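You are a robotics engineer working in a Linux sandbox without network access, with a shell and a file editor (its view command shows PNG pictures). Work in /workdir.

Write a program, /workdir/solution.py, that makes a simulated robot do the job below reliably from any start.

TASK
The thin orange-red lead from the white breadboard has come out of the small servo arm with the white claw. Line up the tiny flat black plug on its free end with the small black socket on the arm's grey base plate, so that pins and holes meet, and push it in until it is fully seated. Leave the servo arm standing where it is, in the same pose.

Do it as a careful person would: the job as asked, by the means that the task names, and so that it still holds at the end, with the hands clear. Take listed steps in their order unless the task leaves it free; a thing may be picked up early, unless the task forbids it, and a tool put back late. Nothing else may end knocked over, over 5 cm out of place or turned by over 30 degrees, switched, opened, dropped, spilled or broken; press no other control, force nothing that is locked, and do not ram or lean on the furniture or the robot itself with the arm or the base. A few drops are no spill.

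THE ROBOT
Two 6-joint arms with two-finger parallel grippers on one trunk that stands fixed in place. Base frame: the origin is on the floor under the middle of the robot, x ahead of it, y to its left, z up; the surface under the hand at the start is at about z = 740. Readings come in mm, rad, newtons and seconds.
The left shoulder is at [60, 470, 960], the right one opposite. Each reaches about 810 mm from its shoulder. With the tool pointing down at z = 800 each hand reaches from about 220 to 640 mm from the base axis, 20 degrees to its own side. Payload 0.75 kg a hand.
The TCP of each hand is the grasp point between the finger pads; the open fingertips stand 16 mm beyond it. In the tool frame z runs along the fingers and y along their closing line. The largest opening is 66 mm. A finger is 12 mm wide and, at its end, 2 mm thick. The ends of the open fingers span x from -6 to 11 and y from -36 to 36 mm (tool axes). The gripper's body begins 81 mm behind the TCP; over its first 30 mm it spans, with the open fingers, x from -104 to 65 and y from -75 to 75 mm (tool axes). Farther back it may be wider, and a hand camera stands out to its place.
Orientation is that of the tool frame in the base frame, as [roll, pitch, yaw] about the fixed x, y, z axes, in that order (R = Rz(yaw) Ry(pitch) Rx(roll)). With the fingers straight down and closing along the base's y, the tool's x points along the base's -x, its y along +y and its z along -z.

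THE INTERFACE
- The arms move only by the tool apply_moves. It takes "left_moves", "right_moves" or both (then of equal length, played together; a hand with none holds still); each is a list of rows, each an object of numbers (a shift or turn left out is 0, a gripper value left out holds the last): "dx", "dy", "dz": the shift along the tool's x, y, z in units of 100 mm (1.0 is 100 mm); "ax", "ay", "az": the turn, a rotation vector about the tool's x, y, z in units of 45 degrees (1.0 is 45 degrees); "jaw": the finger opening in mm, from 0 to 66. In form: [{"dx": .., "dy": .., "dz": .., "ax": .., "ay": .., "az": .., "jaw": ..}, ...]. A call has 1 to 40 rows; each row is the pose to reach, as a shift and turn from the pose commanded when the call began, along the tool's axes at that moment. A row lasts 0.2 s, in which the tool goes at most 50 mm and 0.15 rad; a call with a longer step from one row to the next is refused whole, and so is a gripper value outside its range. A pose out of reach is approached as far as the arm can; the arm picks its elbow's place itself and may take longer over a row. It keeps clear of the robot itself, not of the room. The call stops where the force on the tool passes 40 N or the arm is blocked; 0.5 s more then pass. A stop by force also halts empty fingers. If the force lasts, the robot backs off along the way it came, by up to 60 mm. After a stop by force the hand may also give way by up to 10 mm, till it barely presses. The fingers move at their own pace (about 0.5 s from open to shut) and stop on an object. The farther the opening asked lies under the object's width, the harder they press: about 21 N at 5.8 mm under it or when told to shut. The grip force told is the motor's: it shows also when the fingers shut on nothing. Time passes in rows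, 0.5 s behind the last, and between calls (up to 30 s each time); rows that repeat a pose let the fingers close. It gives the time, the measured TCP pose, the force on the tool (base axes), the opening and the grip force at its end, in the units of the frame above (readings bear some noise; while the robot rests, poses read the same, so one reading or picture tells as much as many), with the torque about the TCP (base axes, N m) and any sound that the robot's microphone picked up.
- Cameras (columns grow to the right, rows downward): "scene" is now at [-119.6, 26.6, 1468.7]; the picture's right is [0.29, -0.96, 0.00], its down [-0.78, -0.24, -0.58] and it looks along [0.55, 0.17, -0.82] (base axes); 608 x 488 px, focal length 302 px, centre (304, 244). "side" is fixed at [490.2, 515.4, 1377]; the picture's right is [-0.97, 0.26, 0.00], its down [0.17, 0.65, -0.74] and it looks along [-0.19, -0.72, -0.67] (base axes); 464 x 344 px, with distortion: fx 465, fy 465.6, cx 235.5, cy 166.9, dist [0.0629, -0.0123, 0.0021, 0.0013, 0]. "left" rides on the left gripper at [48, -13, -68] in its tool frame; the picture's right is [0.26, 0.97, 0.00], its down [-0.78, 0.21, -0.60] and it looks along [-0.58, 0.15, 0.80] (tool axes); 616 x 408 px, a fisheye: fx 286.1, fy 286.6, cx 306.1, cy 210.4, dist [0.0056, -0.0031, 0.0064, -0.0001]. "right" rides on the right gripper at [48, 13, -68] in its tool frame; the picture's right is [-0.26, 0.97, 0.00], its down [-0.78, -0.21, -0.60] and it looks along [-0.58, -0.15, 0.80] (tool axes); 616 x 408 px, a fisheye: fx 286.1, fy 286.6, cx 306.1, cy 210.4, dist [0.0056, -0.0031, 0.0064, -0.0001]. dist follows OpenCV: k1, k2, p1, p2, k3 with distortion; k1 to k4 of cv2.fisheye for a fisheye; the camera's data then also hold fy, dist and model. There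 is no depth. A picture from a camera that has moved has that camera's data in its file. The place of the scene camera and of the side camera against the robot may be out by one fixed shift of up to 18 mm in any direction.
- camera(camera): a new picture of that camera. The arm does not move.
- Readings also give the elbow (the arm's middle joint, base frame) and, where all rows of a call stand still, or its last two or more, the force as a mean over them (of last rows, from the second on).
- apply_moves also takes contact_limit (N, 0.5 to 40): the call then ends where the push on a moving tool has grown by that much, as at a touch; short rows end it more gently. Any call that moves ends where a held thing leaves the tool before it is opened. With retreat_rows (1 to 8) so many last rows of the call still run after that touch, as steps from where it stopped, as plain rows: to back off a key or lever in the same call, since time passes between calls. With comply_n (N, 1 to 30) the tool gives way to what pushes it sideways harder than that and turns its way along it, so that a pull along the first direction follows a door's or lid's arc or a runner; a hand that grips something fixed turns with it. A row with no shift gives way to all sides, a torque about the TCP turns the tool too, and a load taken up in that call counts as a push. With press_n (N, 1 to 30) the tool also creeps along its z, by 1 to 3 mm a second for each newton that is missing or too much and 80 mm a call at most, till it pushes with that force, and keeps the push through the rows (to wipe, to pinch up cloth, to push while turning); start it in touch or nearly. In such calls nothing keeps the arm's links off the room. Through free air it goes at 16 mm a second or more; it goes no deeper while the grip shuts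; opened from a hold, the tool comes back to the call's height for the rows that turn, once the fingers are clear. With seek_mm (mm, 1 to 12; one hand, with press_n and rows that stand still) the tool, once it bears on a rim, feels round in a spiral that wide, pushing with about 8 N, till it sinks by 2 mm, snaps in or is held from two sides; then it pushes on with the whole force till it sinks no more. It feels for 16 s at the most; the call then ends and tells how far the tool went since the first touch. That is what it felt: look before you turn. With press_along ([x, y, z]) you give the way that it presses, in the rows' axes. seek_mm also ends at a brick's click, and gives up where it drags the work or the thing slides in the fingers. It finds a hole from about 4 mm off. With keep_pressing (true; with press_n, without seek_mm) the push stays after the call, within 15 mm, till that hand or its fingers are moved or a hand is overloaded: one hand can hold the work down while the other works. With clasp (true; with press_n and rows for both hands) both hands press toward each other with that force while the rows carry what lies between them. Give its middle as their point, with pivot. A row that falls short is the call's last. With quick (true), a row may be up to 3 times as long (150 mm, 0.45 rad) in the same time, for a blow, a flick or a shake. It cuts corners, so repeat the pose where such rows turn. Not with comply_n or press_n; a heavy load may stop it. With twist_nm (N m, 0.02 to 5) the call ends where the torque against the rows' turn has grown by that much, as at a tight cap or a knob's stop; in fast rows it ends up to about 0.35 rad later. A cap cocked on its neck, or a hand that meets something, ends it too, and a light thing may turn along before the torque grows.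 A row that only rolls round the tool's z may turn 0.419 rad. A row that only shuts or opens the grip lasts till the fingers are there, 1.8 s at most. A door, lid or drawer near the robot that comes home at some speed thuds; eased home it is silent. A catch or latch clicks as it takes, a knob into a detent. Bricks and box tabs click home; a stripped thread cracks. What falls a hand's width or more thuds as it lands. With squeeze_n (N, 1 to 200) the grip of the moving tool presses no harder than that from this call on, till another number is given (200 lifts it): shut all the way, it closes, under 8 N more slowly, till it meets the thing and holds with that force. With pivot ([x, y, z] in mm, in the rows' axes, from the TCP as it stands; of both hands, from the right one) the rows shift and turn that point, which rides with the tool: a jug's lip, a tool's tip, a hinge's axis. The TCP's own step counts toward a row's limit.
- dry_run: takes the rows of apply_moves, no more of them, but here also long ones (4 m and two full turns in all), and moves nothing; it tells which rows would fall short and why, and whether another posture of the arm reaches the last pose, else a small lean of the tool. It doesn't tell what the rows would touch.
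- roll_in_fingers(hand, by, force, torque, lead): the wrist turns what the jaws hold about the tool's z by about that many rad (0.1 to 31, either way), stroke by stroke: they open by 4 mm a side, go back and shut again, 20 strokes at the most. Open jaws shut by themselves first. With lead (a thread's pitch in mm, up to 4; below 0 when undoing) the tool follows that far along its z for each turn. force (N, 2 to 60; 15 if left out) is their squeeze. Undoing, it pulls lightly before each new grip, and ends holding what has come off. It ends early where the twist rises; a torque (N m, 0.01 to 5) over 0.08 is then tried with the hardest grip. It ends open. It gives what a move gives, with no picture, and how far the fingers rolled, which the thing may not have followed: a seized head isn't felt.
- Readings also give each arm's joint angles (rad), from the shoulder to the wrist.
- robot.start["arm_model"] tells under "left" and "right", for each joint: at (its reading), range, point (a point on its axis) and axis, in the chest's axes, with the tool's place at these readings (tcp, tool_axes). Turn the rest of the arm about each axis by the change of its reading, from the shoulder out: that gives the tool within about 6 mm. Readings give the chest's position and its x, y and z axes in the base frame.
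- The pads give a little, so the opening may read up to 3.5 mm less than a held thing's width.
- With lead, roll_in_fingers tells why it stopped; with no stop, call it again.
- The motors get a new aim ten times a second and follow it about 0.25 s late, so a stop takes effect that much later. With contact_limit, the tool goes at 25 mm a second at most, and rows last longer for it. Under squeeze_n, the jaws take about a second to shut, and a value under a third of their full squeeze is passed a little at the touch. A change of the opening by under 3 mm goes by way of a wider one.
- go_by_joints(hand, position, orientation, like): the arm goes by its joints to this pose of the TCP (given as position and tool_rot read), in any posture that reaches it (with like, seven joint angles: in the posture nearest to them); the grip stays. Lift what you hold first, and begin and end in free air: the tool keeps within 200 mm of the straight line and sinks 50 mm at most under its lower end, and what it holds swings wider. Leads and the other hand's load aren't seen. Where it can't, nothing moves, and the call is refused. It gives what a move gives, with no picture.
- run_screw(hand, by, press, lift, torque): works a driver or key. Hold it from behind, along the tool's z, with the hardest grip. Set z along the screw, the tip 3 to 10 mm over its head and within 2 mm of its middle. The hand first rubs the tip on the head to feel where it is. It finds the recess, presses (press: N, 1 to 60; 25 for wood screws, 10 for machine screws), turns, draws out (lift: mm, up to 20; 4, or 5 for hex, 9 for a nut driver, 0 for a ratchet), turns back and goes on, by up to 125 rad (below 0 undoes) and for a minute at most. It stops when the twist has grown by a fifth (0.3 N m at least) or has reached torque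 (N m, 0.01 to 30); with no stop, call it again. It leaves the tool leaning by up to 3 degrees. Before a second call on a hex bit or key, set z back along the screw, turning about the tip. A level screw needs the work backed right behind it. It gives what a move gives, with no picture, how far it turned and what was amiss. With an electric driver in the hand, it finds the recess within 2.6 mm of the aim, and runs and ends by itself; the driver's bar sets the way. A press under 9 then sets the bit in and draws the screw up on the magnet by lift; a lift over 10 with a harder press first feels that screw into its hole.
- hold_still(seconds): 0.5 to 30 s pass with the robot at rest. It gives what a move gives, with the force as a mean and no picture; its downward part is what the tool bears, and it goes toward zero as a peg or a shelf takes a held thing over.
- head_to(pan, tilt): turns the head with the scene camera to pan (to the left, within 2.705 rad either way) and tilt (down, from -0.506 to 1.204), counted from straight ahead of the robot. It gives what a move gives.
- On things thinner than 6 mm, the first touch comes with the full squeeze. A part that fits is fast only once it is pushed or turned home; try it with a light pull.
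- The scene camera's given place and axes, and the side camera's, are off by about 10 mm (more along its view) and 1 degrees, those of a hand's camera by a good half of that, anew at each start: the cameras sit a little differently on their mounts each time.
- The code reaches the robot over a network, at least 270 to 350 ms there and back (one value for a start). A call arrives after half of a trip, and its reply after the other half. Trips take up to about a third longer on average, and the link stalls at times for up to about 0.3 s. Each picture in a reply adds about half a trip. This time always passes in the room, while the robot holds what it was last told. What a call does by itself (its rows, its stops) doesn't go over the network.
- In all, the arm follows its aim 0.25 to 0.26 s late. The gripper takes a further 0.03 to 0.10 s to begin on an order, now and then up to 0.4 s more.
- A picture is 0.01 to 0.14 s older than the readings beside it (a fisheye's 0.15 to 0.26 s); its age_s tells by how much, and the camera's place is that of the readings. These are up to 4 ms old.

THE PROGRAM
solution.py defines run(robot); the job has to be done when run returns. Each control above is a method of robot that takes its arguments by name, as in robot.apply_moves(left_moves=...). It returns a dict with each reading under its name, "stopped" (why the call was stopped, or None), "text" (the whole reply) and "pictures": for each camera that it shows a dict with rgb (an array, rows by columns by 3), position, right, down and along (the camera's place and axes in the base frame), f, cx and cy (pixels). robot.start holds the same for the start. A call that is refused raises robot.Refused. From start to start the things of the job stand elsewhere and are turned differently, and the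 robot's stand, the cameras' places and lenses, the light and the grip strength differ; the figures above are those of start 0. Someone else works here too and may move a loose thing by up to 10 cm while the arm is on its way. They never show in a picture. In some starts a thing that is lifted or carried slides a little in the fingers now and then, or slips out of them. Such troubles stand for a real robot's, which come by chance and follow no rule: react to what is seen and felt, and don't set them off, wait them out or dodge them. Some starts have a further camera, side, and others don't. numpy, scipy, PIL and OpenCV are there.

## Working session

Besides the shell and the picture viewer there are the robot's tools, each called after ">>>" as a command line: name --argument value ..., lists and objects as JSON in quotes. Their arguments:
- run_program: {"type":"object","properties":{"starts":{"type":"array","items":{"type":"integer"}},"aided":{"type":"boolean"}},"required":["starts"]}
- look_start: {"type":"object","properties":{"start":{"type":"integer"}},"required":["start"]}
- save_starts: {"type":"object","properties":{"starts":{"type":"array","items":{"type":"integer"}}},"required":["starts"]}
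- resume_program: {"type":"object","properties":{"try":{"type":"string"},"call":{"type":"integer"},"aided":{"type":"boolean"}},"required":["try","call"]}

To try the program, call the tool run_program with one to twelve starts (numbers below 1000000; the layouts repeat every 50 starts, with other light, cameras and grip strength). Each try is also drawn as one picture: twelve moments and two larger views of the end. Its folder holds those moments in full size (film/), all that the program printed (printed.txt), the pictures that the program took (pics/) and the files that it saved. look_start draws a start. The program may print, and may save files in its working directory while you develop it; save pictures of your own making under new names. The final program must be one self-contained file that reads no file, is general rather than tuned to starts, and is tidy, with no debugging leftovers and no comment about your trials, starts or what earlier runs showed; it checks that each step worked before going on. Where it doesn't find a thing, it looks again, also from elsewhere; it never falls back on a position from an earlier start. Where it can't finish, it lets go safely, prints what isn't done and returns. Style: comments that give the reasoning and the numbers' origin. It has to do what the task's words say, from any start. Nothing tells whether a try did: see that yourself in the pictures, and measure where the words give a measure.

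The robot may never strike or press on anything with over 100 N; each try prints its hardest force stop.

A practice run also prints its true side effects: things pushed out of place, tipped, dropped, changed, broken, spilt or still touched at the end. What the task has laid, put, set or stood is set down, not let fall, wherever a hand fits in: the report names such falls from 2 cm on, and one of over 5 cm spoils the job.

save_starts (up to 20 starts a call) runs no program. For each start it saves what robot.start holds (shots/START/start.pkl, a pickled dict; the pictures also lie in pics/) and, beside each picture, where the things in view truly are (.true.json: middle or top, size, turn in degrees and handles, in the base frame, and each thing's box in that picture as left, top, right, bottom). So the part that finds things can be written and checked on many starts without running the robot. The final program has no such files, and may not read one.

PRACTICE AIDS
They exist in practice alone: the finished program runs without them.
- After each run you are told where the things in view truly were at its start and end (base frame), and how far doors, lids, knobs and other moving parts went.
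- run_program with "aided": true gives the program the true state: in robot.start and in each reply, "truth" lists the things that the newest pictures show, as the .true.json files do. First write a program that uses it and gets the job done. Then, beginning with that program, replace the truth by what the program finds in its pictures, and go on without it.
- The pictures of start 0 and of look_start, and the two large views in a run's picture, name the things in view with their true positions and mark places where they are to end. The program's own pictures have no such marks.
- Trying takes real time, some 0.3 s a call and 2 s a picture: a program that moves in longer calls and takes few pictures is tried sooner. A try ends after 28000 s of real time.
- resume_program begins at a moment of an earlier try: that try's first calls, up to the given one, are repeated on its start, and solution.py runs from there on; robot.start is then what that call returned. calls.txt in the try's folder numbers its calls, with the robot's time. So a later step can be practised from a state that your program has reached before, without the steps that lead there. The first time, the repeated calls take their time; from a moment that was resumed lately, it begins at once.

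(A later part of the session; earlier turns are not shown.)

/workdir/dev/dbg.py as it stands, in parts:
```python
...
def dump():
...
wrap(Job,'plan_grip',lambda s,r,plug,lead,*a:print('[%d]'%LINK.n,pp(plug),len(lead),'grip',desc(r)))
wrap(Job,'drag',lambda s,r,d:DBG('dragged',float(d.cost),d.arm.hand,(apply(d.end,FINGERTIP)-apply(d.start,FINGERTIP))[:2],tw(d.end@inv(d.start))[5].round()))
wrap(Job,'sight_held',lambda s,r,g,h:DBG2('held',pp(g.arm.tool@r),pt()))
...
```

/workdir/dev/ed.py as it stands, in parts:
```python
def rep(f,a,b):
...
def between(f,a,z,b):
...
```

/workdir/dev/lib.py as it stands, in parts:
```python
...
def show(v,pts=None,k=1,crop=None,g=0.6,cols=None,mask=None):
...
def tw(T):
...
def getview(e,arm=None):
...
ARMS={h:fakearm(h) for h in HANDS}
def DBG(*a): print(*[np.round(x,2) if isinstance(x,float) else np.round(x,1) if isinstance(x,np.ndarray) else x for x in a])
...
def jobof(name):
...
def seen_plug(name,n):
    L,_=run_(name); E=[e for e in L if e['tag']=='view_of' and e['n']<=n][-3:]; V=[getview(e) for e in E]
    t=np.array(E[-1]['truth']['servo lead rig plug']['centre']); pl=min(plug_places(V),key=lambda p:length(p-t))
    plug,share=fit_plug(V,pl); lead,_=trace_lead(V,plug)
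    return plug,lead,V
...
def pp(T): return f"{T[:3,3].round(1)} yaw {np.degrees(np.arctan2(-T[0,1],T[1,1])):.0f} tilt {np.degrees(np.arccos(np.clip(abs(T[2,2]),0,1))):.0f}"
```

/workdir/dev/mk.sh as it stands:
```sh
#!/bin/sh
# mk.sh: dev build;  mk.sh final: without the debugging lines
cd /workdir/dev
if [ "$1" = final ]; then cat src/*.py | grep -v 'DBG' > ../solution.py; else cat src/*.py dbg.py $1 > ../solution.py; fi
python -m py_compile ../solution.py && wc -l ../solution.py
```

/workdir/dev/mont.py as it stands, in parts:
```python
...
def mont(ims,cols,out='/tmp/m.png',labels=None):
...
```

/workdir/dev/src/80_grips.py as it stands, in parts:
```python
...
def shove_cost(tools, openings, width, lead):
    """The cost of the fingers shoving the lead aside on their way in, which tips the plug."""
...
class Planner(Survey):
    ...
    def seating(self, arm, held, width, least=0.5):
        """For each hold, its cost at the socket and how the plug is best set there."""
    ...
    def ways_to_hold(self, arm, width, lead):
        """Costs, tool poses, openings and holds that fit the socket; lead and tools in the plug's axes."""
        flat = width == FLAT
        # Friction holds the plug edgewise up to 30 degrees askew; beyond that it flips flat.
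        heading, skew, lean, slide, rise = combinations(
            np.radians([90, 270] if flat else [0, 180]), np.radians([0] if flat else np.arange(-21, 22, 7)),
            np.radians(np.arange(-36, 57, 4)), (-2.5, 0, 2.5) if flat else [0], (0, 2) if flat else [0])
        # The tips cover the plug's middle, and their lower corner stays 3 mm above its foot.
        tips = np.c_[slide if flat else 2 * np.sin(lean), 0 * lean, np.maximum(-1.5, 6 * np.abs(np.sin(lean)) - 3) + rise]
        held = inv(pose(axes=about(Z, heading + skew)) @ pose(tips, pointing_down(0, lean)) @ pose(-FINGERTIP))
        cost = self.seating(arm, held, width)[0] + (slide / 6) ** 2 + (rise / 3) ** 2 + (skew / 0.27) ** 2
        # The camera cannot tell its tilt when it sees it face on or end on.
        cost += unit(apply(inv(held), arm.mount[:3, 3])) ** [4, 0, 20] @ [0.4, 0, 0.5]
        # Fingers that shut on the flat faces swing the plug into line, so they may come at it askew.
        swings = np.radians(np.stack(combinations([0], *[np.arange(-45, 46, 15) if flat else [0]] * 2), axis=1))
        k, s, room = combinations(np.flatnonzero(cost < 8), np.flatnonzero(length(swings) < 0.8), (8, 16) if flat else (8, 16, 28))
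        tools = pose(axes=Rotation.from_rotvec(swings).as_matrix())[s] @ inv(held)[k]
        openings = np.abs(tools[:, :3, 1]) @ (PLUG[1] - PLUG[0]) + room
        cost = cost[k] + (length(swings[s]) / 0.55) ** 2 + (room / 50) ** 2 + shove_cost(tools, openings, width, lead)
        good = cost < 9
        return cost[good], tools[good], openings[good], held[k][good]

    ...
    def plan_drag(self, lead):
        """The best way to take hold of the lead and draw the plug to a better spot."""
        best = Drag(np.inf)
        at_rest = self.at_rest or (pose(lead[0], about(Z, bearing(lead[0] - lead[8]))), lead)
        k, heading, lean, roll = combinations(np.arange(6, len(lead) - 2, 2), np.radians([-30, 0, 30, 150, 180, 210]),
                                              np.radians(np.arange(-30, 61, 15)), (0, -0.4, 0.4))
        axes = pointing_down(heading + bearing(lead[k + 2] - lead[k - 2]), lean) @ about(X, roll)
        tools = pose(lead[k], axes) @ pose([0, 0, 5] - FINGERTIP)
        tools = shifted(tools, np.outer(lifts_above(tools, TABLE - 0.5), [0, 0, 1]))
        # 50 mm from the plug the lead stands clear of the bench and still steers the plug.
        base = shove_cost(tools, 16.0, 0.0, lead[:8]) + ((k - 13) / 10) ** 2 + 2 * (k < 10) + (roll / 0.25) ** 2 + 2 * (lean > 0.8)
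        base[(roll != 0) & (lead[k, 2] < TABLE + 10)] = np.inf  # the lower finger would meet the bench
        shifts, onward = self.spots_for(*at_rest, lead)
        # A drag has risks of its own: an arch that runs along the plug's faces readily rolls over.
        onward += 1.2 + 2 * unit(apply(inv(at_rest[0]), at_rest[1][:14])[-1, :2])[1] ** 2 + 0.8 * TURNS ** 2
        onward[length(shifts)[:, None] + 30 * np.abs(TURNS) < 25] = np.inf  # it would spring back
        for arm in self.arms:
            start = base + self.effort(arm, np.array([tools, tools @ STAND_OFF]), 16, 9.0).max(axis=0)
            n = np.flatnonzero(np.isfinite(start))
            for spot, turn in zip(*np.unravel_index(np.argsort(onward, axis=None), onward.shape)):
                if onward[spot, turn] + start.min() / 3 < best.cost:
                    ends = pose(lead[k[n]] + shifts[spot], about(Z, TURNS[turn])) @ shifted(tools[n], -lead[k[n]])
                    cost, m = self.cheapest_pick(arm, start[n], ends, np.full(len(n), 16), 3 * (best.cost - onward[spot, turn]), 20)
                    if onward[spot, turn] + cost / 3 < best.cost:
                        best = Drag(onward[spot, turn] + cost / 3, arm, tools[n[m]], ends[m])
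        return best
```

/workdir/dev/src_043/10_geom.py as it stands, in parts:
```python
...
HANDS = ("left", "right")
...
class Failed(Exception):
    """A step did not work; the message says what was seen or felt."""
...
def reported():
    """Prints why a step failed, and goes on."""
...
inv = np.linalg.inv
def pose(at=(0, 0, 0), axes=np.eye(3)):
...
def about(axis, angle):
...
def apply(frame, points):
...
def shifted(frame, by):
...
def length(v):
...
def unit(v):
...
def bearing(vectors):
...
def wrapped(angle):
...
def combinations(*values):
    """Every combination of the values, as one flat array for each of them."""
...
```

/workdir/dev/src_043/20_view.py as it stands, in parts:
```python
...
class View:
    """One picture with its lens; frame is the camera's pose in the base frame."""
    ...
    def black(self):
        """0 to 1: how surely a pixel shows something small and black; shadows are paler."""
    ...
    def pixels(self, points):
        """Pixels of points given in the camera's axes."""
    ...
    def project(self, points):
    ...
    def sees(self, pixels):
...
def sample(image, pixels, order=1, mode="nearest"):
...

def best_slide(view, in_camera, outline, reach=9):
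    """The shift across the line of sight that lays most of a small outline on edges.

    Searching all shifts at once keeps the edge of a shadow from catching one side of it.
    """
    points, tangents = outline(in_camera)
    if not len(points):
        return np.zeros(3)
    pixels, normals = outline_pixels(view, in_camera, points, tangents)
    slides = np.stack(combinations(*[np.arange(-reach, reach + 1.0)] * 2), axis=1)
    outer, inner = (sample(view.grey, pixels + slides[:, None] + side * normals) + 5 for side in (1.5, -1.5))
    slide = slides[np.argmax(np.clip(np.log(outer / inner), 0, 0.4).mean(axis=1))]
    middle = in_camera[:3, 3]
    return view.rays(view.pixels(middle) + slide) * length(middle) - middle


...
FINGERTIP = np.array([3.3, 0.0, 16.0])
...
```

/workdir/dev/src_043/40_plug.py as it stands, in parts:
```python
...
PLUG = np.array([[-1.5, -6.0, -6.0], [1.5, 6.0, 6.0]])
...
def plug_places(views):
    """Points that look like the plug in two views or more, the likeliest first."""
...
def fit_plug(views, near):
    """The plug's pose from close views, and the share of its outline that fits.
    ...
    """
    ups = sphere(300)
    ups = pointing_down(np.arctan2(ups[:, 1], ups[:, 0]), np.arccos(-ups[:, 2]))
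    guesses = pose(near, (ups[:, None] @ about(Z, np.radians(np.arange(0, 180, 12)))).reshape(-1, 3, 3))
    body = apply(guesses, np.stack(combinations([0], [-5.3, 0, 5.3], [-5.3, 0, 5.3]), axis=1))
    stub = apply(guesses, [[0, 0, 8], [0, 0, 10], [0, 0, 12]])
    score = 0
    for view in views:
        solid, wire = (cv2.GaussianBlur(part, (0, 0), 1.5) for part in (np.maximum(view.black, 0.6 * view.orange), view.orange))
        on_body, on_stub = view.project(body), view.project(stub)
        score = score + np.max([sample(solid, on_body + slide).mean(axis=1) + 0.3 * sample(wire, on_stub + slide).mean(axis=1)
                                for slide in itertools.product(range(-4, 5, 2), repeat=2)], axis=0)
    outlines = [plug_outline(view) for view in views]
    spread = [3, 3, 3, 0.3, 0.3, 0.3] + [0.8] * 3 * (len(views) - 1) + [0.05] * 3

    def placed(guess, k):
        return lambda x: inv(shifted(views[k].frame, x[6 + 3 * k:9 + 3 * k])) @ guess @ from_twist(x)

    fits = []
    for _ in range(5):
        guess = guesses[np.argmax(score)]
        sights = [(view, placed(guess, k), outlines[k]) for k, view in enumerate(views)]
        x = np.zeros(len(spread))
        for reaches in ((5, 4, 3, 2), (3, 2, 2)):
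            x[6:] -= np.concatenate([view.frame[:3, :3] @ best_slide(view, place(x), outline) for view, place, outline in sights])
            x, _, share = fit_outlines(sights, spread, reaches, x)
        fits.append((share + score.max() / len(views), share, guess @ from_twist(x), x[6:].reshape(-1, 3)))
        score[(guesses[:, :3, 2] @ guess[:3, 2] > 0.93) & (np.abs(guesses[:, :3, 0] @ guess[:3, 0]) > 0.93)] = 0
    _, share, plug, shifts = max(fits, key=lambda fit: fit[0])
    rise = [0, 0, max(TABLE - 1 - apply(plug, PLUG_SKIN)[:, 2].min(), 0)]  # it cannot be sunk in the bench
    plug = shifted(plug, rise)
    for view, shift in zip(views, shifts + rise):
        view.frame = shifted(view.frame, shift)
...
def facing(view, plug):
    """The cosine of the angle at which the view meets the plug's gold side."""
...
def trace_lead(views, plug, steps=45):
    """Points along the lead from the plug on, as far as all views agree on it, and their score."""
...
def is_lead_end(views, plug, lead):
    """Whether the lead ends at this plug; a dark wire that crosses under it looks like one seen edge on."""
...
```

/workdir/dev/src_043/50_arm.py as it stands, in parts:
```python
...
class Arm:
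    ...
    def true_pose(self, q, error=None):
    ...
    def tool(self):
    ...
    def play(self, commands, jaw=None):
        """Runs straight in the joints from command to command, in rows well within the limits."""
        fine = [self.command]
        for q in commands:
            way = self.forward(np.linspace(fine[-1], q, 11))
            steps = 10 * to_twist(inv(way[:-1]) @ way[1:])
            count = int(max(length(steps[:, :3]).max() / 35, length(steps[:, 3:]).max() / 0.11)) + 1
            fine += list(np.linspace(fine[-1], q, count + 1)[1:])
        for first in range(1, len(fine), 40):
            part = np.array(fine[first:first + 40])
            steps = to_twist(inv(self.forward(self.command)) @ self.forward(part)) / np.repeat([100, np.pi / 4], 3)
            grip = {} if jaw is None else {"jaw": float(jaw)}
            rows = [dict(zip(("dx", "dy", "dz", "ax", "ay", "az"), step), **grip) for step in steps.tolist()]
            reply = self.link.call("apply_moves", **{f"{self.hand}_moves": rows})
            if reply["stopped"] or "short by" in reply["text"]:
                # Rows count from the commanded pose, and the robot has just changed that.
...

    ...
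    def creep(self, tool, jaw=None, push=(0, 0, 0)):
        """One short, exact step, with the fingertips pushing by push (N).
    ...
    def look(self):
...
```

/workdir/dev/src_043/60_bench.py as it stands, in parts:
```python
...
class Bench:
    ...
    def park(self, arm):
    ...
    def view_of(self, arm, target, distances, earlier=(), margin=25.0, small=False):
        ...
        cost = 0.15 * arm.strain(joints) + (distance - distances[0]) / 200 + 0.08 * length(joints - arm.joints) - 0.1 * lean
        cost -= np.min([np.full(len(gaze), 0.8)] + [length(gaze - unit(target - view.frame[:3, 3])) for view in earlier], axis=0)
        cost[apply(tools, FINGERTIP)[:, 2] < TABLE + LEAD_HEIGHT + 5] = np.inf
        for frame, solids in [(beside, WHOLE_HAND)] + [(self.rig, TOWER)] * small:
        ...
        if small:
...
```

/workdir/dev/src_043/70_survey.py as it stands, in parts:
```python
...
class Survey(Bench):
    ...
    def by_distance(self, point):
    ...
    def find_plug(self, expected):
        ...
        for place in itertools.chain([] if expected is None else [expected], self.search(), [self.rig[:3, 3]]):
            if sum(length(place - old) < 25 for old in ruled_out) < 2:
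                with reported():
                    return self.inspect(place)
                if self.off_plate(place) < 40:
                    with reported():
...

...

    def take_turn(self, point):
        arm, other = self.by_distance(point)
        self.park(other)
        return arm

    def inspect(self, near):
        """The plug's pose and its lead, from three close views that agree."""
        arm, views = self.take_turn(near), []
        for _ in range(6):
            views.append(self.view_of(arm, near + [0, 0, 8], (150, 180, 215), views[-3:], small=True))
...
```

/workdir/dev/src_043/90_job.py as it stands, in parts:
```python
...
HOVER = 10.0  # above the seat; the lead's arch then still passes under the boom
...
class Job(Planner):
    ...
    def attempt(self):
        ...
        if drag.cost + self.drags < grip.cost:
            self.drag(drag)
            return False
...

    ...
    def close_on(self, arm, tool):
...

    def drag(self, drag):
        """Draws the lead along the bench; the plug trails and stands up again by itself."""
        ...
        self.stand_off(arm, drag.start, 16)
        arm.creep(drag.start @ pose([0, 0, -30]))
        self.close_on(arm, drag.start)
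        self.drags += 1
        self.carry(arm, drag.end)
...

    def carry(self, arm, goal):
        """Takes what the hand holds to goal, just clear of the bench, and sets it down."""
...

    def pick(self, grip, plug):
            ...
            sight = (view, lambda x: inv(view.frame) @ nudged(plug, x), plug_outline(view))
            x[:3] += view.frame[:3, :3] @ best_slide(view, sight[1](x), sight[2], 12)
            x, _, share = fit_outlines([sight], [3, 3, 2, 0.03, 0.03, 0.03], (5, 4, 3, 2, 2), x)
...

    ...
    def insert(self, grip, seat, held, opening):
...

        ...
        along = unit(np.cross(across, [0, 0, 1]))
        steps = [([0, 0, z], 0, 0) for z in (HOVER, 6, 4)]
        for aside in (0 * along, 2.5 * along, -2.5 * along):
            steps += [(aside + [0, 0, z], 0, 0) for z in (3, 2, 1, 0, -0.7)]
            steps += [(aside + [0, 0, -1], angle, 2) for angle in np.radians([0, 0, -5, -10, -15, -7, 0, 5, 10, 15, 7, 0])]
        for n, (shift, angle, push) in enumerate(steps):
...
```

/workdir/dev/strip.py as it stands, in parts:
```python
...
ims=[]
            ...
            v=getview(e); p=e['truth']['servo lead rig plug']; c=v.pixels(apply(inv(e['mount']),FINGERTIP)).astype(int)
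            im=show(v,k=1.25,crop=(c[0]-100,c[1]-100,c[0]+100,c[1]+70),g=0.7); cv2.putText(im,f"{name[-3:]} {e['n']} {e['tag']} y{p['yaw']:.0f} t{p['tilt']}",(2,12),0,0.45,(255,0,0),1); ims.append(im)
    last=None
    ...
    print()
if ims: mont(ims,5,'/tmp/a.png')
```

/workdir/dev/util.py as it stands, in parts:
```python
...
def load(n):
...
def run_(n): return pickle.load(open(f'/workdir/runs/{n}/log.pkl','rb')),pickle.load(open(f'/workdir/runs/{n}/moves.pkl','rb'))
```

```bash
cd /workdir/dev; python - <<'E'
from ed import *
rep('80_grips.py','''        cost = self.seating(arm, held, width)[0] + (slide / 6) ** 2 + (rise / 3) ** 2 + (skew / 0.27) ** 2
        # The camera cannot tell its tilt when it sees it face on or end on.
        cost += unit(apply(inv(held), arm.mount[:3, 3])) ** [4, 0, 20] @ [0.4, 0, 0.5]
''','''        cost = self.seating(arm, held, width)[0] + (rise / 3) ** 2 + (skew / 0.27) ** 2
        # The camera needs a corner that stands out, and cannot tell a tilt face on or end on.
        cost += flat * ((slide - 2) / 4) ** 2 + unit(apply(inv(held), arm.mount[:3, 3])) ** [4, 0, 20] @ [0.4, 0, 0.5]
''')
between('80_grips.py','        swings = np.radians(np.stack(','        good = cost < 9','''        # Its foot's edge stays level as it swings, and the lead holds it back a little.
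        k, tip, turn, room = combinations(np.flatnonzero(cost < 8), *[np.radians(np.arange(-45, 46, 15) if flat else [0])] * 2,
                                          (8, 16) if flat else (8, 16, 28))
        k, tip, turn, room = (part[np.hypot(tip, turn) < 0.8] for part in (k, tip, turn, room))
        tools = pose(axes=about(Z, turn) @ about(Y, tip)) @ pose(np.c_[0 * tip, 5 * turn, -4 * tip ** 2]) @ inv(held)[k]
        openings = np.abs(tools[:, :3, 1]) @ (PLUG[1] - PLUG[0]) + room
        cost = cost[k] + (np.hypot(tip, turn) / 0.55) ** 2 + (room / 50) ** 2 + shove_cost(tools, openings, width, lead)
''')
rep('90_job.py','''        steps = [([0, 0, z], 0, 0) for z in (HOVER, 6, 4)]
        for aside in (0 * along, 2.5 * along, -2.5 * along):
            steps += [(aside + [0, 0, z], 0, 0) for z in (3, 2, 1, 0, -0.7)]
''','''        steps = []
        for aside in (0 * along, 3 * along, -3 * along):
            steps += [(aside + [0, 0, z], 0, 0) for z in (8, 6, 4, 3, 2, 1, 0, -0.7)]
''')
E
cat > t.py <<'E'
from lib import *
L,M=run_('044_start107'); E=[e for e in L if e['tag']=='view_of' and 235<e['n']<=264]; ims=[]
for i,e in enumerate(E):
    v=getview(e); p=e['truth']['servo lead rig plug']; c=v.project(np.array(p['centre'])-[5,5,0]).astype(int)
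    im=show(v,k=2,crop=(c[0]-50,c[1]-50,c[0]+50,c[1]+50),g=0.7); cv2.putText(im,f"{e['n']}",(2,12),0,0.45,(255,0,0),1); ims.append(im)
    if i>=2:
        V=[getview(x) for x in E[i-2:i+1]]; P=[q for q in plug_places(V) if length(q-p['centre'])<25]
        if P:
            plug,share=fit_plug(V,P[0]); lead,_=trace_lead(V,plug); print(e['n'],pp(plug),round(share,2),len(lead),is_lead_end(V,plug,lead),[round(facing(v,plug),2) for v in V])
        else: print(e['n'],'no place')
mont(ims,6,'/tmp/a.png')
B=jobof('044_start157'); L,M=run_('044_start157')
for m in M:
    if 197<=m['n']<=210:
        a=B.arms[HANDS.index(m['hand'])]; t=a.true_pose(m['q']); print(m['n'],m['hand'],m['tag'],apply(t,FINGERTIP).round(),t[:3,2],m['F'],m['q'])
E
python t.py | sed 's/np.float64//g'; python strip.py 044_start157:45-66 044_start157:80-100| sed 's/ c w/ w/g'; python t.py >/dev/null
```

```text
244 [538.7  -4.5 745.9] yaw 142 tilt 41 0.64 1 False [(-0.02), (0.06), (0.13)]
246 [542.7  -2.3 753.8] yaw 131 tilt 52 0.59 2 False [(0.19), (0.23), (0.16)]
248 [540.4   2.4 753.1] yaw 174 tilt 47 0.58 5 False [(-0.28), (-0.15), (-0.16)]
250 no place
252 [541.9  -7.8 747.4] yaw 117 tilt 55 0.99 33 False [(0.78), (0.78), (0.83)]
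254 [541.1  -6.5 746.8] yaw 120 tilt 51 0.67 5 False [(0.13), (0.22), (-0.14)]
256 [541.6  -6.6 747.4] yaw 120 tilt 55 0.97 1 False [(0.82), (0.51), (0.78)]
258 [538.9  -0.6 748.4] yaw 152 tilt 52 0.6 1 False [(0.34), (0.47), (0.66)]
260 [541.8  -3.3 749.4] yaw 36 tilt 67 0.7 46 True [(0.6), (0.53), (0.69)]
262 [542.9  -4.  751.2] yaw 122 tilt 46 0.66 1 False [(0.05), (0.15), (0.21)]
264 no place
198 left follow [375. 471. 985.] [ 0.    0.01 -1.  ] [0.5, -1.3, -10.0] [-0.   -0.11  1.9  -0.02  1.34 -0.01]
199 left grip [375. 472. 986.] [ 0.    0.01 -1.  ] [-1.2, -0.7, -9.7] [-0.   -0.11  1.9  -0.02  1.35 -0.  ]
200 right follow [513. -61. 819.] [ 0.14  0.54 -0.83] [-15.1, -11.0, 5.2] [ 0.6   0.76  1.29  0.62  0.68 -1.06]
202 right follow [530. -73. 814.] [-0.17  0.66 -0.74] [-25.7, -11.9, 3.4] [ 0.47  1.    0.9   0.82  1.15 -1.63]
206 right follow [ 378. -471.  985.] [ 0. -0. -1.] [11.8, 0.4, -2.2] [-0.01 -0.1   1.89  0.02  1.32  0.03]
207 left follow [453.  67. 866.] [ 0.27 -0.27 -0.93] [-13.3, 14.6, 0.4] [ 0.79  0.56  1.42 -0.02  0.77  0.01]
209 left follow [525. 131. 835.] [-0.19 -0.65 -0.74] [-21.0, 7.5, 3.0] [ 0.37  0.86  1.1   0.79  1.21 -1.77]
45 w16 [501, 182, 746] -157 0; 46 w16 [501, 181, 747] -158 7; 47 w16 [502, 179, 748] -159 23; 48 w16 [498, 179, 748] -159 35; 49 w16 [496, 177, 747] -174 38; 50 w16 [496, 168, 746] -168 37; 51 g w0 [498, 166, 746] -164 22; 58 g w6 [498, 166, 746] -164 22; 59 w8 [498, 166, 746] -164 22; 60 w14 [498, 166, 746] -164 22; 
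80 w16 [498, 166, 746] -164 22; 81 w16 [496, 160, 746] -162 38; 82 w16 [496, 155, 745] -160 54; 83 w16 [497, 152, 744] -161 59; 84 w16 [498, 151, 744] -160 62; 85 w16 [499, 150, 744] -160 61; 86 g w0 [501, 148, 746] -152 41; 87 f w0 [501, 148, 746] -151 40; 88 f w0 [571, -24, 745] -74 47; 89 w0 [574, -26, 744] -72 59; 90 w0 [575, -26, 744] -68 58; 92 l w0 [575, -25, 745] -68 57; 93 g w6 [577, -23, 745] -70 55; 94 w8 [578, -22, 745] -71 58; 95 w14 [579, -21, 744] -72 60; 96 w14 [578, -19, 744] -71 59; 97 w14 [576, -16, 744] -73 59; 98 w14 [576, -15, 745] -74 52; 99 w14 [576, -15, 746] -71 44; 100 w14 [577, -15, 747] -66 42; 
```

View /tmp/a.png

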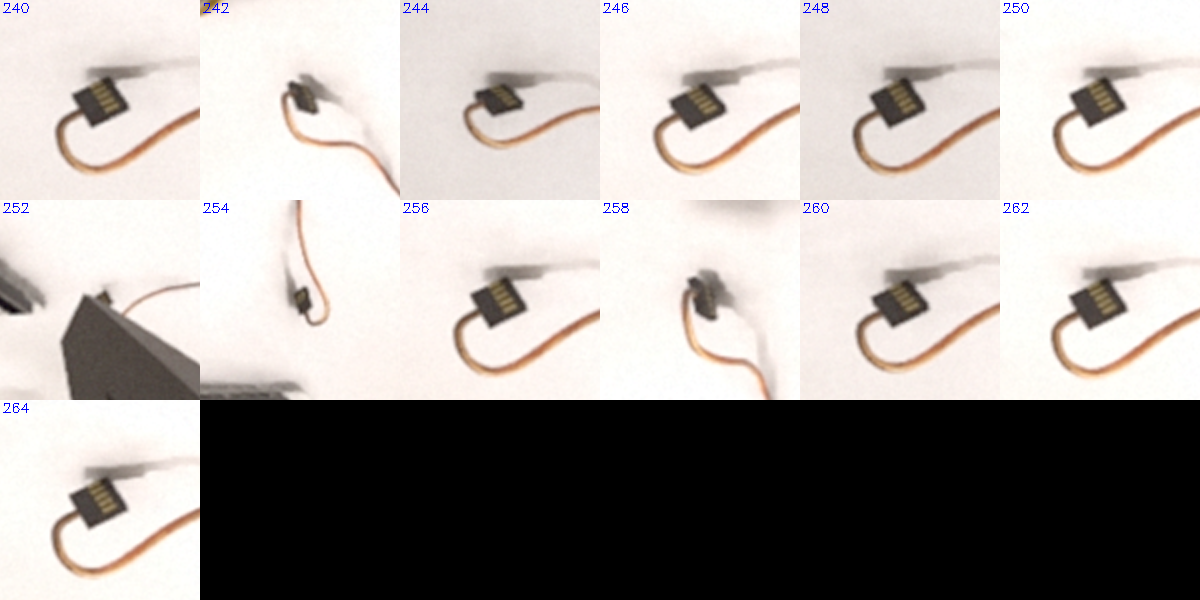

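```bash
cd /workdir/dev; cat > t1.py <<'E'
from lib import *
R=[]
for f in glob.glob('/workdir/runs/0[34]*/moves.pkl'):
    for m in pickle.load(open(f,'rb')):
        if m['tag']=='follow': R.append((m['q'][2]-.196,m['q'][4],length(np.array(m['F']))))
R=np.array(R)
for b0,b1 in ((.3,.5),(.5,.6),(.6,.7),(.7,.8),(.8,1),(1,1.3),(1.3,3)):
    print(b0,b1,[(int(s.sum()),round(float(R[s,2].max(initial=0)))) for p0,p1 in ((0,.4),(.4,.6),(.6,3)) for s in [(R[:,0]>b0)&(R[:,0]<=b1)&(R[:,1]>p0)&(R[:,1]<=p1)]])
L,M=run_('044_start107'); E=[e for e in L if e['tag']=='view_of' and 235<e['n']<=244]; ims=[]
V=[getview(e) for e in E]; p=E[0]['truth']['servo lead rig plug']; print([q for q in plug_places(V)])
for v in V:
    c=v.project(np.array(p['centre'])-[5,5,0]).astype(int); s=np.s_[c[1]-30:c[1]+30,c[0]-30:c[0]+30]
    print(v.bench, np.histogram(v.grey[s],range(0,181,15))[0])
    ims+=[cv2.resize(cv2.cvtColor(x.astype(np.uint8),8),None,fx=3,fy=3,interpolation=0) for x in (v.grey[s],255*v.black[s])]
mont(ims,6,'/tmp/a.png')
E
python t1.py; cat t_plug.py; ls *.pkl /tmp/*.pkl
```

```text
0.3 0.5 [(0, 0), (0, 0), (1, 9)]
0.5 0.6 [(0, 0), (0, 0), (24, 38)]
0.6 0.7 [(0, 0), (5, 34), (50, 35)]
0.7 0.8 [(1, 23), (4, 30), (164, 35)]
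0.8 1 [(2, 22), (24, 31), (460, 32)]
1 1.3 [(9, 26), (112, 27), (480, 28)]
1.3 3 [(38, 21), (227, 23), (745, 22)]
[array([541.93,   0.55, 749.43])]
[248. 235. 228.] [  0  24 202  97  69  83 116  94  62  71  65  83]
[255. 249. 240.] [ 0  0 45 47 34 21 48 46 52 45 54 54]
[224. 212. 205.] [  0  35 120  65  52  78  94  84  74  94  93 124]
import sys,time
from lib import *
ims=[];lab=[]
for f in sorted(glob.glob('/workdir/runs/02[01]_*/log.pkl')):
    LL=pickle.load(open(f,'rb')); tr=LL[-1]['truth']['servo lead rig plug']; c=np.array(tr['centre'])
    for h in HANDS:
        V=[getview(e) for e in LL if e['tag']=='plug' and e['cam']==h]
        if not V: continue
        t=time.time(); P=plug_places(V)
        if not P: print('  none',[len(plug_spots(v)) for v in V]); continue
        plug,sh=fit_plug(V,P[0]); t1=time.time(); lead=trace_lead(V,plug)[0]
        print('  ',h,len(P),(plug[:3,3]-c).round(1),'yaw',np.degrees(np.arctan2(-plug[0,1],plug[1,1])).round(),'tilt',np.degrees(np.arccos(plug[2,2])).round(),round(sh,2),len(lead),round(t1-t,1),round(time.time()-t1,1),(lead[::3,2]-740).round().astype(int))
        if h=='left':
            for v in V: ims.append(show(v,v.project(np.vstack([lead,apply(plug,box_outline(PLUG,(inv(plug)@v.frame)[:3,3],.8)[0])])),crop=(190,20,450,200),k=1.55,g=.8))
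mont(ims[:16],4)
/tmp/T.pkl
/tmp/picks.pkl
/tmp/set.pkl
cal2.pkl
```

View /tmp/a.png

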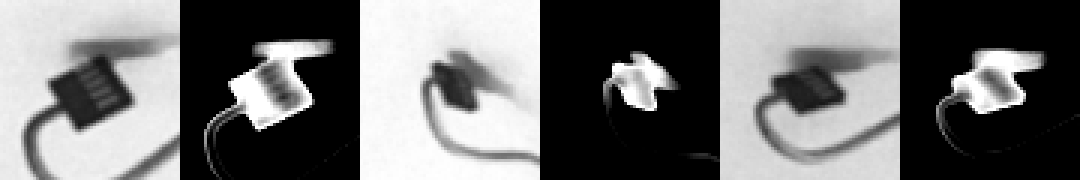

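```bash
cd /workdir/dev; cat mkset.py ev.py; ls -la /tmp/set.pkl
```

```text
from lib import *
import re
out=[]
for d in sorted(glob.glob('/workdir/runs/0[3-9]*/detail.txt')):
    name=d.split('/')[-2]
    for line in open(d):
        m=re.match(r'(\d+) arch',line)
        if m:
            try:
                plug,lead,V=seen_plug(name,int(m[1]))
                L,_=run_(name); E=[e for e in L if e['tag']=='view_of' and e['n']<=int(m[1])][-3:]
                out.append((name,int(m[1]),plug,E,[v.frame for v in V]))
            except Exception as e: print(name,m[1],e)
pickle.dump(out,open('/tmp/set.pkl','wb')); print(len(out))
from lib import *
# ev.py run: when things moved
for n in sys.argv[1:]:
    L,M=run_(n); last={}; print(n)
    for e in sorted(L+M,key=lambda e:e['n']):
        T=e['truth']; o=[]
        for k in('servo claw rig','claw turntable','claw boom','knob board'):
            if k in T:
                t=T[k]; v=np.array([t['now']] if 'claw t' in k or 'boom' in k else t['centre'][:2]+[t['yaw']],float)
                if k in last and np.abs(v-last[k]).max()>(1.5 if k!='knob board' else 8): o.append(f"{k} {v}")
                if k not in last or o and o[-1].startswith(k): last[k]=v
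        if o: print(' ',e['n'],e['tag'],o)
-rw-r--r-- 1 agent agent 157543349 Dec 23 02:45 /tmp/set.pkl
```

```bash
cd /workdir/dev; cat > mkset2.py <<'E'
from lib import *
import os
out=[]
for d in sorted(glob.glob('/workdir/runs/0[3-9]*/log.pkl')):
    name=d.split('/')[-2]; L=pickle.load(open(d,'rb')); run=[]; cnt={}
    for e in L:
        p=e['truth'].get('servo lead rig plug'); ok=False
        if e['tag']=='view_of' and p and e['n']>32:
            v=getview(e); c=apply(inv(v.frame),p['centre']); ok=length(c)<235 and length(v.pixels(c)-v.pixels(inv(e['mount'])[:3,:3]@[-.25,-.1*ARMS[e['cam']].side,1]))<60
        run=(run if run and run[-1]['cam']==e['cam'] else [])+[e] if ok else []
        if len(run)>=3:
            k=tuple(p['centre']); cnt[k]=cnt.get(k,0)+1
            if cnt[k]<=4: out.append((name,e['n'],p,[{a:b for a,b in x.items() if a!='truth'} for x in run[-3:]]))
pickle.dump(out,open('/tmp/set2.pkl','wb')); print(len(out))
E
cat > t_fit.py <<'E'
from lib import *
from multiprocessing import Pool
if len(sys.argv)>1: exec(open(sys.argv[1]).read())
S=pickle.load(open('/tmp/set2.pkl','rb'))
def one(i):
    name,n,p,E=S[i]; V=[getview(e) for e in E]; P=[q for q in plug_places(V) if length(q-p['centre'])<25]
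    if not P: return 'noplace'
    plug,share=fit_plug(V,P[0]); lead,_=trace_lead(V,plug); tilt=np.degrees(np.arccos(plug[2,2]))
    dy=min(abs(np.degrees(wrapped(y-np.radians(p['yaw'])))) for y in (np.arctan2(-plug[0,1],plug[1,1]),bearing(plug[:3,0])))
    right=abs(tilt-p['tilt'])<6 and (dy<10 or p['tilt']>50); acc=share>0.76 and is_lead_end(V,plug,lead)
    return 'ok' if right and acc else f"{'WRONG' if acc else 'rej+' if right else 'rej-'} {share:.2f} {len(lead)} t{tilt:.0f}/{p['tilt']} y{dy:.0f}"
with Pool(2) as P: R=P.map(one,range(len(S)))
print(len(R),collections.Counter(r.split()[0] for r in R))
print('; '.join(f"{s[0][:3]}/{s[0][9:]}:{s[1]} {r}" for s,r in zip(S,R) if r!='ok'))
E
python mkset2.py; time OMP_NUM_THREADS=1 python t_fit.py
```

```text
119
119 Counter({'ok': 106, 'rej-': 7, 'noplace': 3, 'WRONG': 2, 'rej+': 1})
036/60:111 rej- 0.99 14 t15/90 y0; 036/67:80 rej+ 0.83 4 t54/53 y1; 036/67:149 WRONG 0.84 33 t42/57 y1; 036/67:187 rej- 0.76 28 t49/59 y7; 038/63:73 WRONG 0.84 36 t49/57 y4; 038/67:97 noplace; 038/67:99 noplace; 038/67:101 rej- 0.33 10 t109/36 y33; 038/67:103 rej- 0.30 46 t122/36 y1; 044/107:244 rej- 0.64 1 t139/55 y26; 044/107:246 rej- 0.59 2 t128/55 y15; 044/107:248 rej- 0.58 5 t133/55 y58; 044/107:250 noplace
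real	0m51.520s
user	1m39.201s
sys	0m0.353s
```

```bash
cd /workdir/dev; cat > v1.py <<'E'
def black(self):
    smooth = cv2.blur(self.grey, (3, 3))
    around = cv2.morphologyEx(smooth, cv2.MORPH_CLOSE, np.ones((51, 51)))
    dark = np.clip((0.65 - self.grey / (around + 1)) / 0.25, 0, 1)
    dark *= np.clip(2.2 - 0.8*self.grey/(cv2.erode(smooth, np.ones((41, 41)))+3), LO, 1)
    return dark * (1 - self.orange) * self.free
import os; LO=float(os.environ['LO'])
View.black=functools.cached_property(black); View.black.__set_name__(View,'black')
E
for lo in 0.55 0.3; do LO=$lo OMP_NUM_THREADS=1 python t_fit.py v1.py; done
```

```text
119 Counter({'ok': 107, 'rej-': 7, 'WRONG': 3, 'rej+': 1, 'noplace': 1})
036/60:111 rej- 0.99 13 t15/90 y0; 036/67:80 rej+ 0.86 7 t54/53 y0; 036/67:84 WRONG 0.92 12 t43/53 y0; 036/67:86 WRONG 0.84 45 t44/53 y3; 036/67:149 WRONG 0.81 33 t41/57 y0; 038/67:97 rej- 0.53 45 t46/36 y158; 038/67:99 rej- 0.43 1 t45/36 y148; 038/67:101 rej- 0.42 1 t64/36 y154; 038/67:103 rej- 0.47 1 t60/36 y126; 044/107:248 rej- 0.66 46 t40/55 y9; 044/107:250 noplace; 044/157:129 rej- 0.68 4 t121/42 y1
119 Counter({'ok': 103, 'rej-': 8, 'rej+': 4, 'noplace': 3, 'WRONG': 1})
033/55:164 rej+ 0.99 5 t92/89 y51; 036/60:111 rej- 0.99 13 t15/90 y0; 036/63:68 noplace; 036/63:207 rej+ 0.73 37 t74/76 y4; 036/67:80 rej+ 0.83 4 t54/53 y1; 036/67:84 WRONG 0.95 12 t43/53 y1; 036/67:145 rej+ 0.91 3 t59/57 y0; 038/63:73 noplace; 038/63:146 rej- 0.67 1 t87/75 y109; 038/67:97 rej- 0.61 46 t43/36 y158; 038/67:99 rej- 0.43 1 t45/36 y147; 038/67:101 rej- 0.40 1 t24/36 y175; 038/67:103 rej- 0.55 1 t69/36 y129; 044/107:248 rej- 0.76 1 t108/55 y45; 044/107:250 noplace; 044/157:129 rej- 0.64 1 t61/42 y17
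```

```bash
cd /workdir/dev; cat > v2.py <<'E'
import os
s=open('src/40_plug.py').read(); o=os.environ['O']
if 'a' in o: s=s.replace("range(-4, 5, 2)","range(-8, 9, 2)").replace("best_slide(view, place(x), outline)","best_slide(view, place(x), outline, 12)")
if 'b' in o: s=s.replace("(np.maximum(view.black, 0.6 * view.orange), view.orange)","(np.maximum(view.black, 0.6 * view.orange) * (1.3 - 1.5*view.grey / view.bench.mean()).clip(0.5, 1.1), view.orange)")
if 'c' in o: s=s.replace("for _ in range(5):","for _ in range(9):")
exec(s)
E
for o in a b c abc; do echo $o; O=$o OMP_NUM_THREADS=1 python t_fit.py v2.py; done
```

```text
a
119 Counter({'ok': 106, 'rej-': 6, 'rej+': 3, 'noplace': 3, 'WRONG': 1})
036/60:111 rej- 0.98 14 t15/90 y0; 036/67:80 rej+ 0.83 4 t54/53 y1; 036/67:145 rej+ 0.94 3 t59/57 y0; 036/67:187 rej- 0.76 28 t49/59 y7; 038/63:73 WRONG 0.84 36 t49/57 y4; 038/63:75 rej+ 0.88 2 t55/57 y1; 038/67:97 noplace; 038/67:99 noplace; 038/67:101 rej- 0.25 45 t92/36 y6; 038/67:103 rej- 0.37 15 t109/36 y13; 044/107:244 rej- 0.64 1 t139/55 y26; 044/107:246 rej- 0.59 2 t128/55 y15; 044/107:250 noplace
b
119 Counter({'ok': 107, 'rej-': 6, 'noplace': 3, 'WRONG': 2, 'rej+': 1})
036/60:111 rej- 0.99 14 t15/90 y0; 036/63:68 rej- 0.74 36 t44/58 y1; 036/67:80 rej+ 0.83 4 t54/53 y1; 036/67:149 WRONG 0.84 33 t42/57 y1; 038/63:73 WRONG 0.81 34 t47/57 y0; 038/67:97 noplace; 038/67:99 noplace; 038/67:101 rej- 0.33 10 t109/36 y33; 038/67:103 rej- 0.36 17 t109/36 y87; 044/107:246 rej- 0.83 1 t135/55 y24; 044/107:248 rej- 0.71 46 t64/55 y6; 044/107:250 noplace
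c
119 Counter({'ok': 108, 'rej-': 5, 'noplace': 3, 'WRONG': 2, 'rej+': 1})
036/60:111 rej- 0.99 14 t15/90 y0; 036/67:80 rej+ 0.94 6 t52/53 y0; 036/67:149 WRONG 0.84 33 t42/57 y1; 038/63:73 WRONG 0.84 36 t49/57 y4; 038/67:97 noplace; 038/67:99 noplace; 038/67:101 rej- 0.33 10 t109/36 y33; 038/67:103 rej- 0.33 46 t90/36 y14; 044/107:244 rej- 0.64 1 t139/55 y26; 044/107:246 rej- 0.59 2 t128/55 y15; 044/107:250 noplace
abc
119 Counter({'ok': 108, 'rej-': 4, 'rej+': 4, 'noplace': 3})
036/60:111 rej- 0.98 14 t15/90 y0; 036/63:68 rej- 0.74 36 t44/58 y1; 036/67:80 rej+ 0.94 6 t52/53 y0; 036/67:187 rej+ 0.88 8 t60/59 y2; 038/63:75 rej+ 0.88 2 t55/57 y1; 038/67:97 noplace; 038/67:99 noplace; 038/67:101 rej- 0.37 10 t52/36 y23; 038/67:103 rej- 0.36 17 t105/36 y45; 044/107:248 rej+ 0.65 1 t53/55 y4; 044/107:250 noplace
```

```bash
cd /workdir/dev; python - <<'E'
from ed import *
rep('40_plug.py',"range(-4, 5, 2)","range(-8, 9, 2)")
rep('40_plug.py',"for _ in range(5):","for _ in range(8):")
rep('40_plug.py','''        solid, wire = (cv2.GaussianBlur(part, (0, 0), 1.5) for part in (np.maximum(view.black, 0.6 * view.orange), view.orange))
''','''        # A hard shadow passes for black too, but the plug is darker still.
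        solid = np.maximum(view.black, 0.6 * view.orange) * np.clip(1.3 - 1.5 * view.grey / view.bench.mean(), 0.5, 1.1)
        solid, wire = (cv2.GaussianBlur(part, (0, 0), 1.5) for part in (solid, view.orange))
''')
rep('20_view.py',"def best_slide(view, in_camera, outline, reach=9):","def best_slide(view, in_camera, outline):")
rep('20_view.py',"np.arange(-reach, reach + 1.0)","np.arange(-12, 13.0)")
rep('90_job.py',"sight[2], 12)","sight[2])")
rep('50_arm.py','''            count = int(max(length(steps[:, :3]).max() / 35, length(steps[:, 3:]).max() / 0.11)) + 1
''','''            # Near full stretch friction alone reads as 35 N, and haste would make a force stop of it.
            pace = np.clip(min(q[2], fine[-1][2]) - self.crank, 0.5, 1) ** 2
            count = int(max(length(steps[:, :3]).max() / 35, length(steps[:, 3:]).max() / 0.11) / pace) + 1
''')
rep('60_bench.py','''        cost -= np.min([np.full(len(gaze), 0.8)] + [length(gaze - unit(target - view.frame[:3, 3])) for view in earlier], axis=0)
''','''        unlike = [length(gaze - unit(target - view.frame[:3, 3])) for view in earlier]
        cost -= np.min([np.full(len(gaze), 0.8), *unlike], axis=0) + 2 * np.min([np.full(len(gaze), 0.35), *unlike[-2:]], axis=0)
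''')
rep('70_survey.py','''            if sum(length(place - old) < 25 for old in ruled_out) < 2:
                with reported():
                    return self.inspect(place)
''','''            if (tries := sum(length(place - old) < 25 for old in ruled_out)) < 3:
                with reported():
                    return self.inspect(self.take_turn(place, farther=tries == 1), place)
''')
rep('70_survey.py','''    def take_turn(self, point):
        arm, other = self.by_distance(point)
        self.park(other)
        return arm

    def inspect(self, near):
        """The plug's pose and its lead, from three close views that agree."""
        arm, views = self.take_turn(near), []
''','''    def take_turn(self, point, farther=False):
        arm = self.by_distance(point)[int(farther)]
        self.park(self.other(arm))
        return arm

    def inspect(self, arm, near):
        """The plug's pose and its lead, from three close views that agree."""
        views = []
''')
rep('80_grips.py',"base = shove_cost(tools, 16.0, 0.0, lead[:8]) +","base = 2 * shove_cost(tools, 16.0, 0.0, lead[:24]) +")
between('90_job.py','''        arm.creep(drag.start @ pose([0, 0, -30]))''','''        self.drags += 1''','''        arm.creep(drag.start @ pose([0, 0, -35]))
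        self.close_on(arm, self.aim_at_lead(arm, drag.start, lead))
''')
rep('90_job.py','def drag(self, drag):','def drag(self, drag, lead):')
rep('90_job.py','self.drag(drag)','self.drag(drag, lead)')
rep('90_job.py','''    def carry(self''','''    def aim_at_lead(self, arm, tool, lead):
        """Corrects the tool pose by where the lead shows from just behind it."""
        view, near = arm.look(), lead[length(lead - apply(tool, FINGERTIP)) < 40]
        shifts = np.stack(combinations(np.arange(-6, 7), np.arange(-12, 13), [0]), axis=1) @ tool[:3, :3].T
        pixels = view.project(near + shifts[:, None])
        wire = np.minimum(2 * cv2.GaussianBlur(view.orange, (0, 0), 2), 1)
        share = sample(wire, pixels, mode="constant").sum(axis=1) / np.maximum(view.sees(pixels).sum(axis=1), 6)
        best = np.argmax(share - 0.01 * length(shifts))
        DBG('aim', shifts[best] @ tool[:3, :3], float(share[best]))
        if share[best] < 0.4:
            raise Failed("the lead is not where it was seen")
        arm.creep(shifted(tool, shifts[best]) @ pose([0, 0, -25]))
        return shifted(tool, shifts[best])

    def carry(self''')
s=open('dbg.py').read().replace("lambda s,r,d:DBG('dragged'","lambda s,r,d,l:DBG('dragged'"); open('dbg.py','w').write(s)
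E
cat > t.py <<'E'
from lib import *
import time
def dd(d,lead):
    if d.arm is None: return 'none'
    k=np.argmin(length(lead-apply(d.start,FINGERTIP-[0,0,5])))
    return f"{d.cost:.1f} {d.arm.hand} k{k} by {(apply(d.end,FINGERTIP)-apply(d.start,FINGERTIP))[:2].round()} turn {tw(d.end@inv(d.start))[5]:.0f} z {d.start[:3,2]} roll {d.start[2,1]:.1f} shove {shove_cost(d.start[None],16.,0.,lead[:8])} {shove_cost(d.start[None],16.,0.,lead[:24])}"
for run,ns in (('040_start107',(41,74,142)),('044_start157',(41,)),('044_start107',(41,)),('040_start100',(41,)),('044_start162',(40,))):
    B=jobof(run)
    for n in ns:
        plug,lead,V=seen_plug(run,n); B.at_rest=B.at_rest or (plug,lead); t=time.time()
        print(run,n,dd(B.plan_drag(lead),lead),round(time.time()-t),'s')
E
python t.py
```

```text
040_start107 41 8.4 left k10 by [  28. -192.] turn 0 z [ 0.29 -0.53 -0.8 ] roll -0.3 shove [0.66] [0.66] 17 s
040_start107 74 9.4 left k8 by [   6. -107.] turn -25 z [ 0.35 -0.49 -0.8 ] roll -0.3 shove [0.8] [0.8] 16 s
040_start107 142 13.7 left k16 by [-46. -25.] turn -50 z [ 0.53 -0.29 -0.8 ] roll -0.3 shove [0.] [1.11] 17 s
044_start157 41 8.6 left k10 by [  35. -193.] turn 0 z [ 0.34 -0.5  -0.8 ] roll -0.3 shove [0.59] [0.59] 16 s
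044_start107 41 8.6 left k8 by [  28. -187.] turn -0 z [ 0.16 -0.58 -0.8 ] roll -0.3 shove [0.72] [0.72] 17 s
040_start100 41 5.3 left k12 by [-117.  155.] turn -0 z [ 0.05 -0.25 -0.97] roll 0.0 shove [0.] [0.1] 13 s
044_start162 40 5.9 left k10 by [-159.    1.] turn -50 z [-0.22 -0.13 -0.97] roll 0.0 shove [0.] [0.1] 29 s
```

```bash
cd /workdir/dev; ./mk.sh
```

```text
1779 ../solution.py
```

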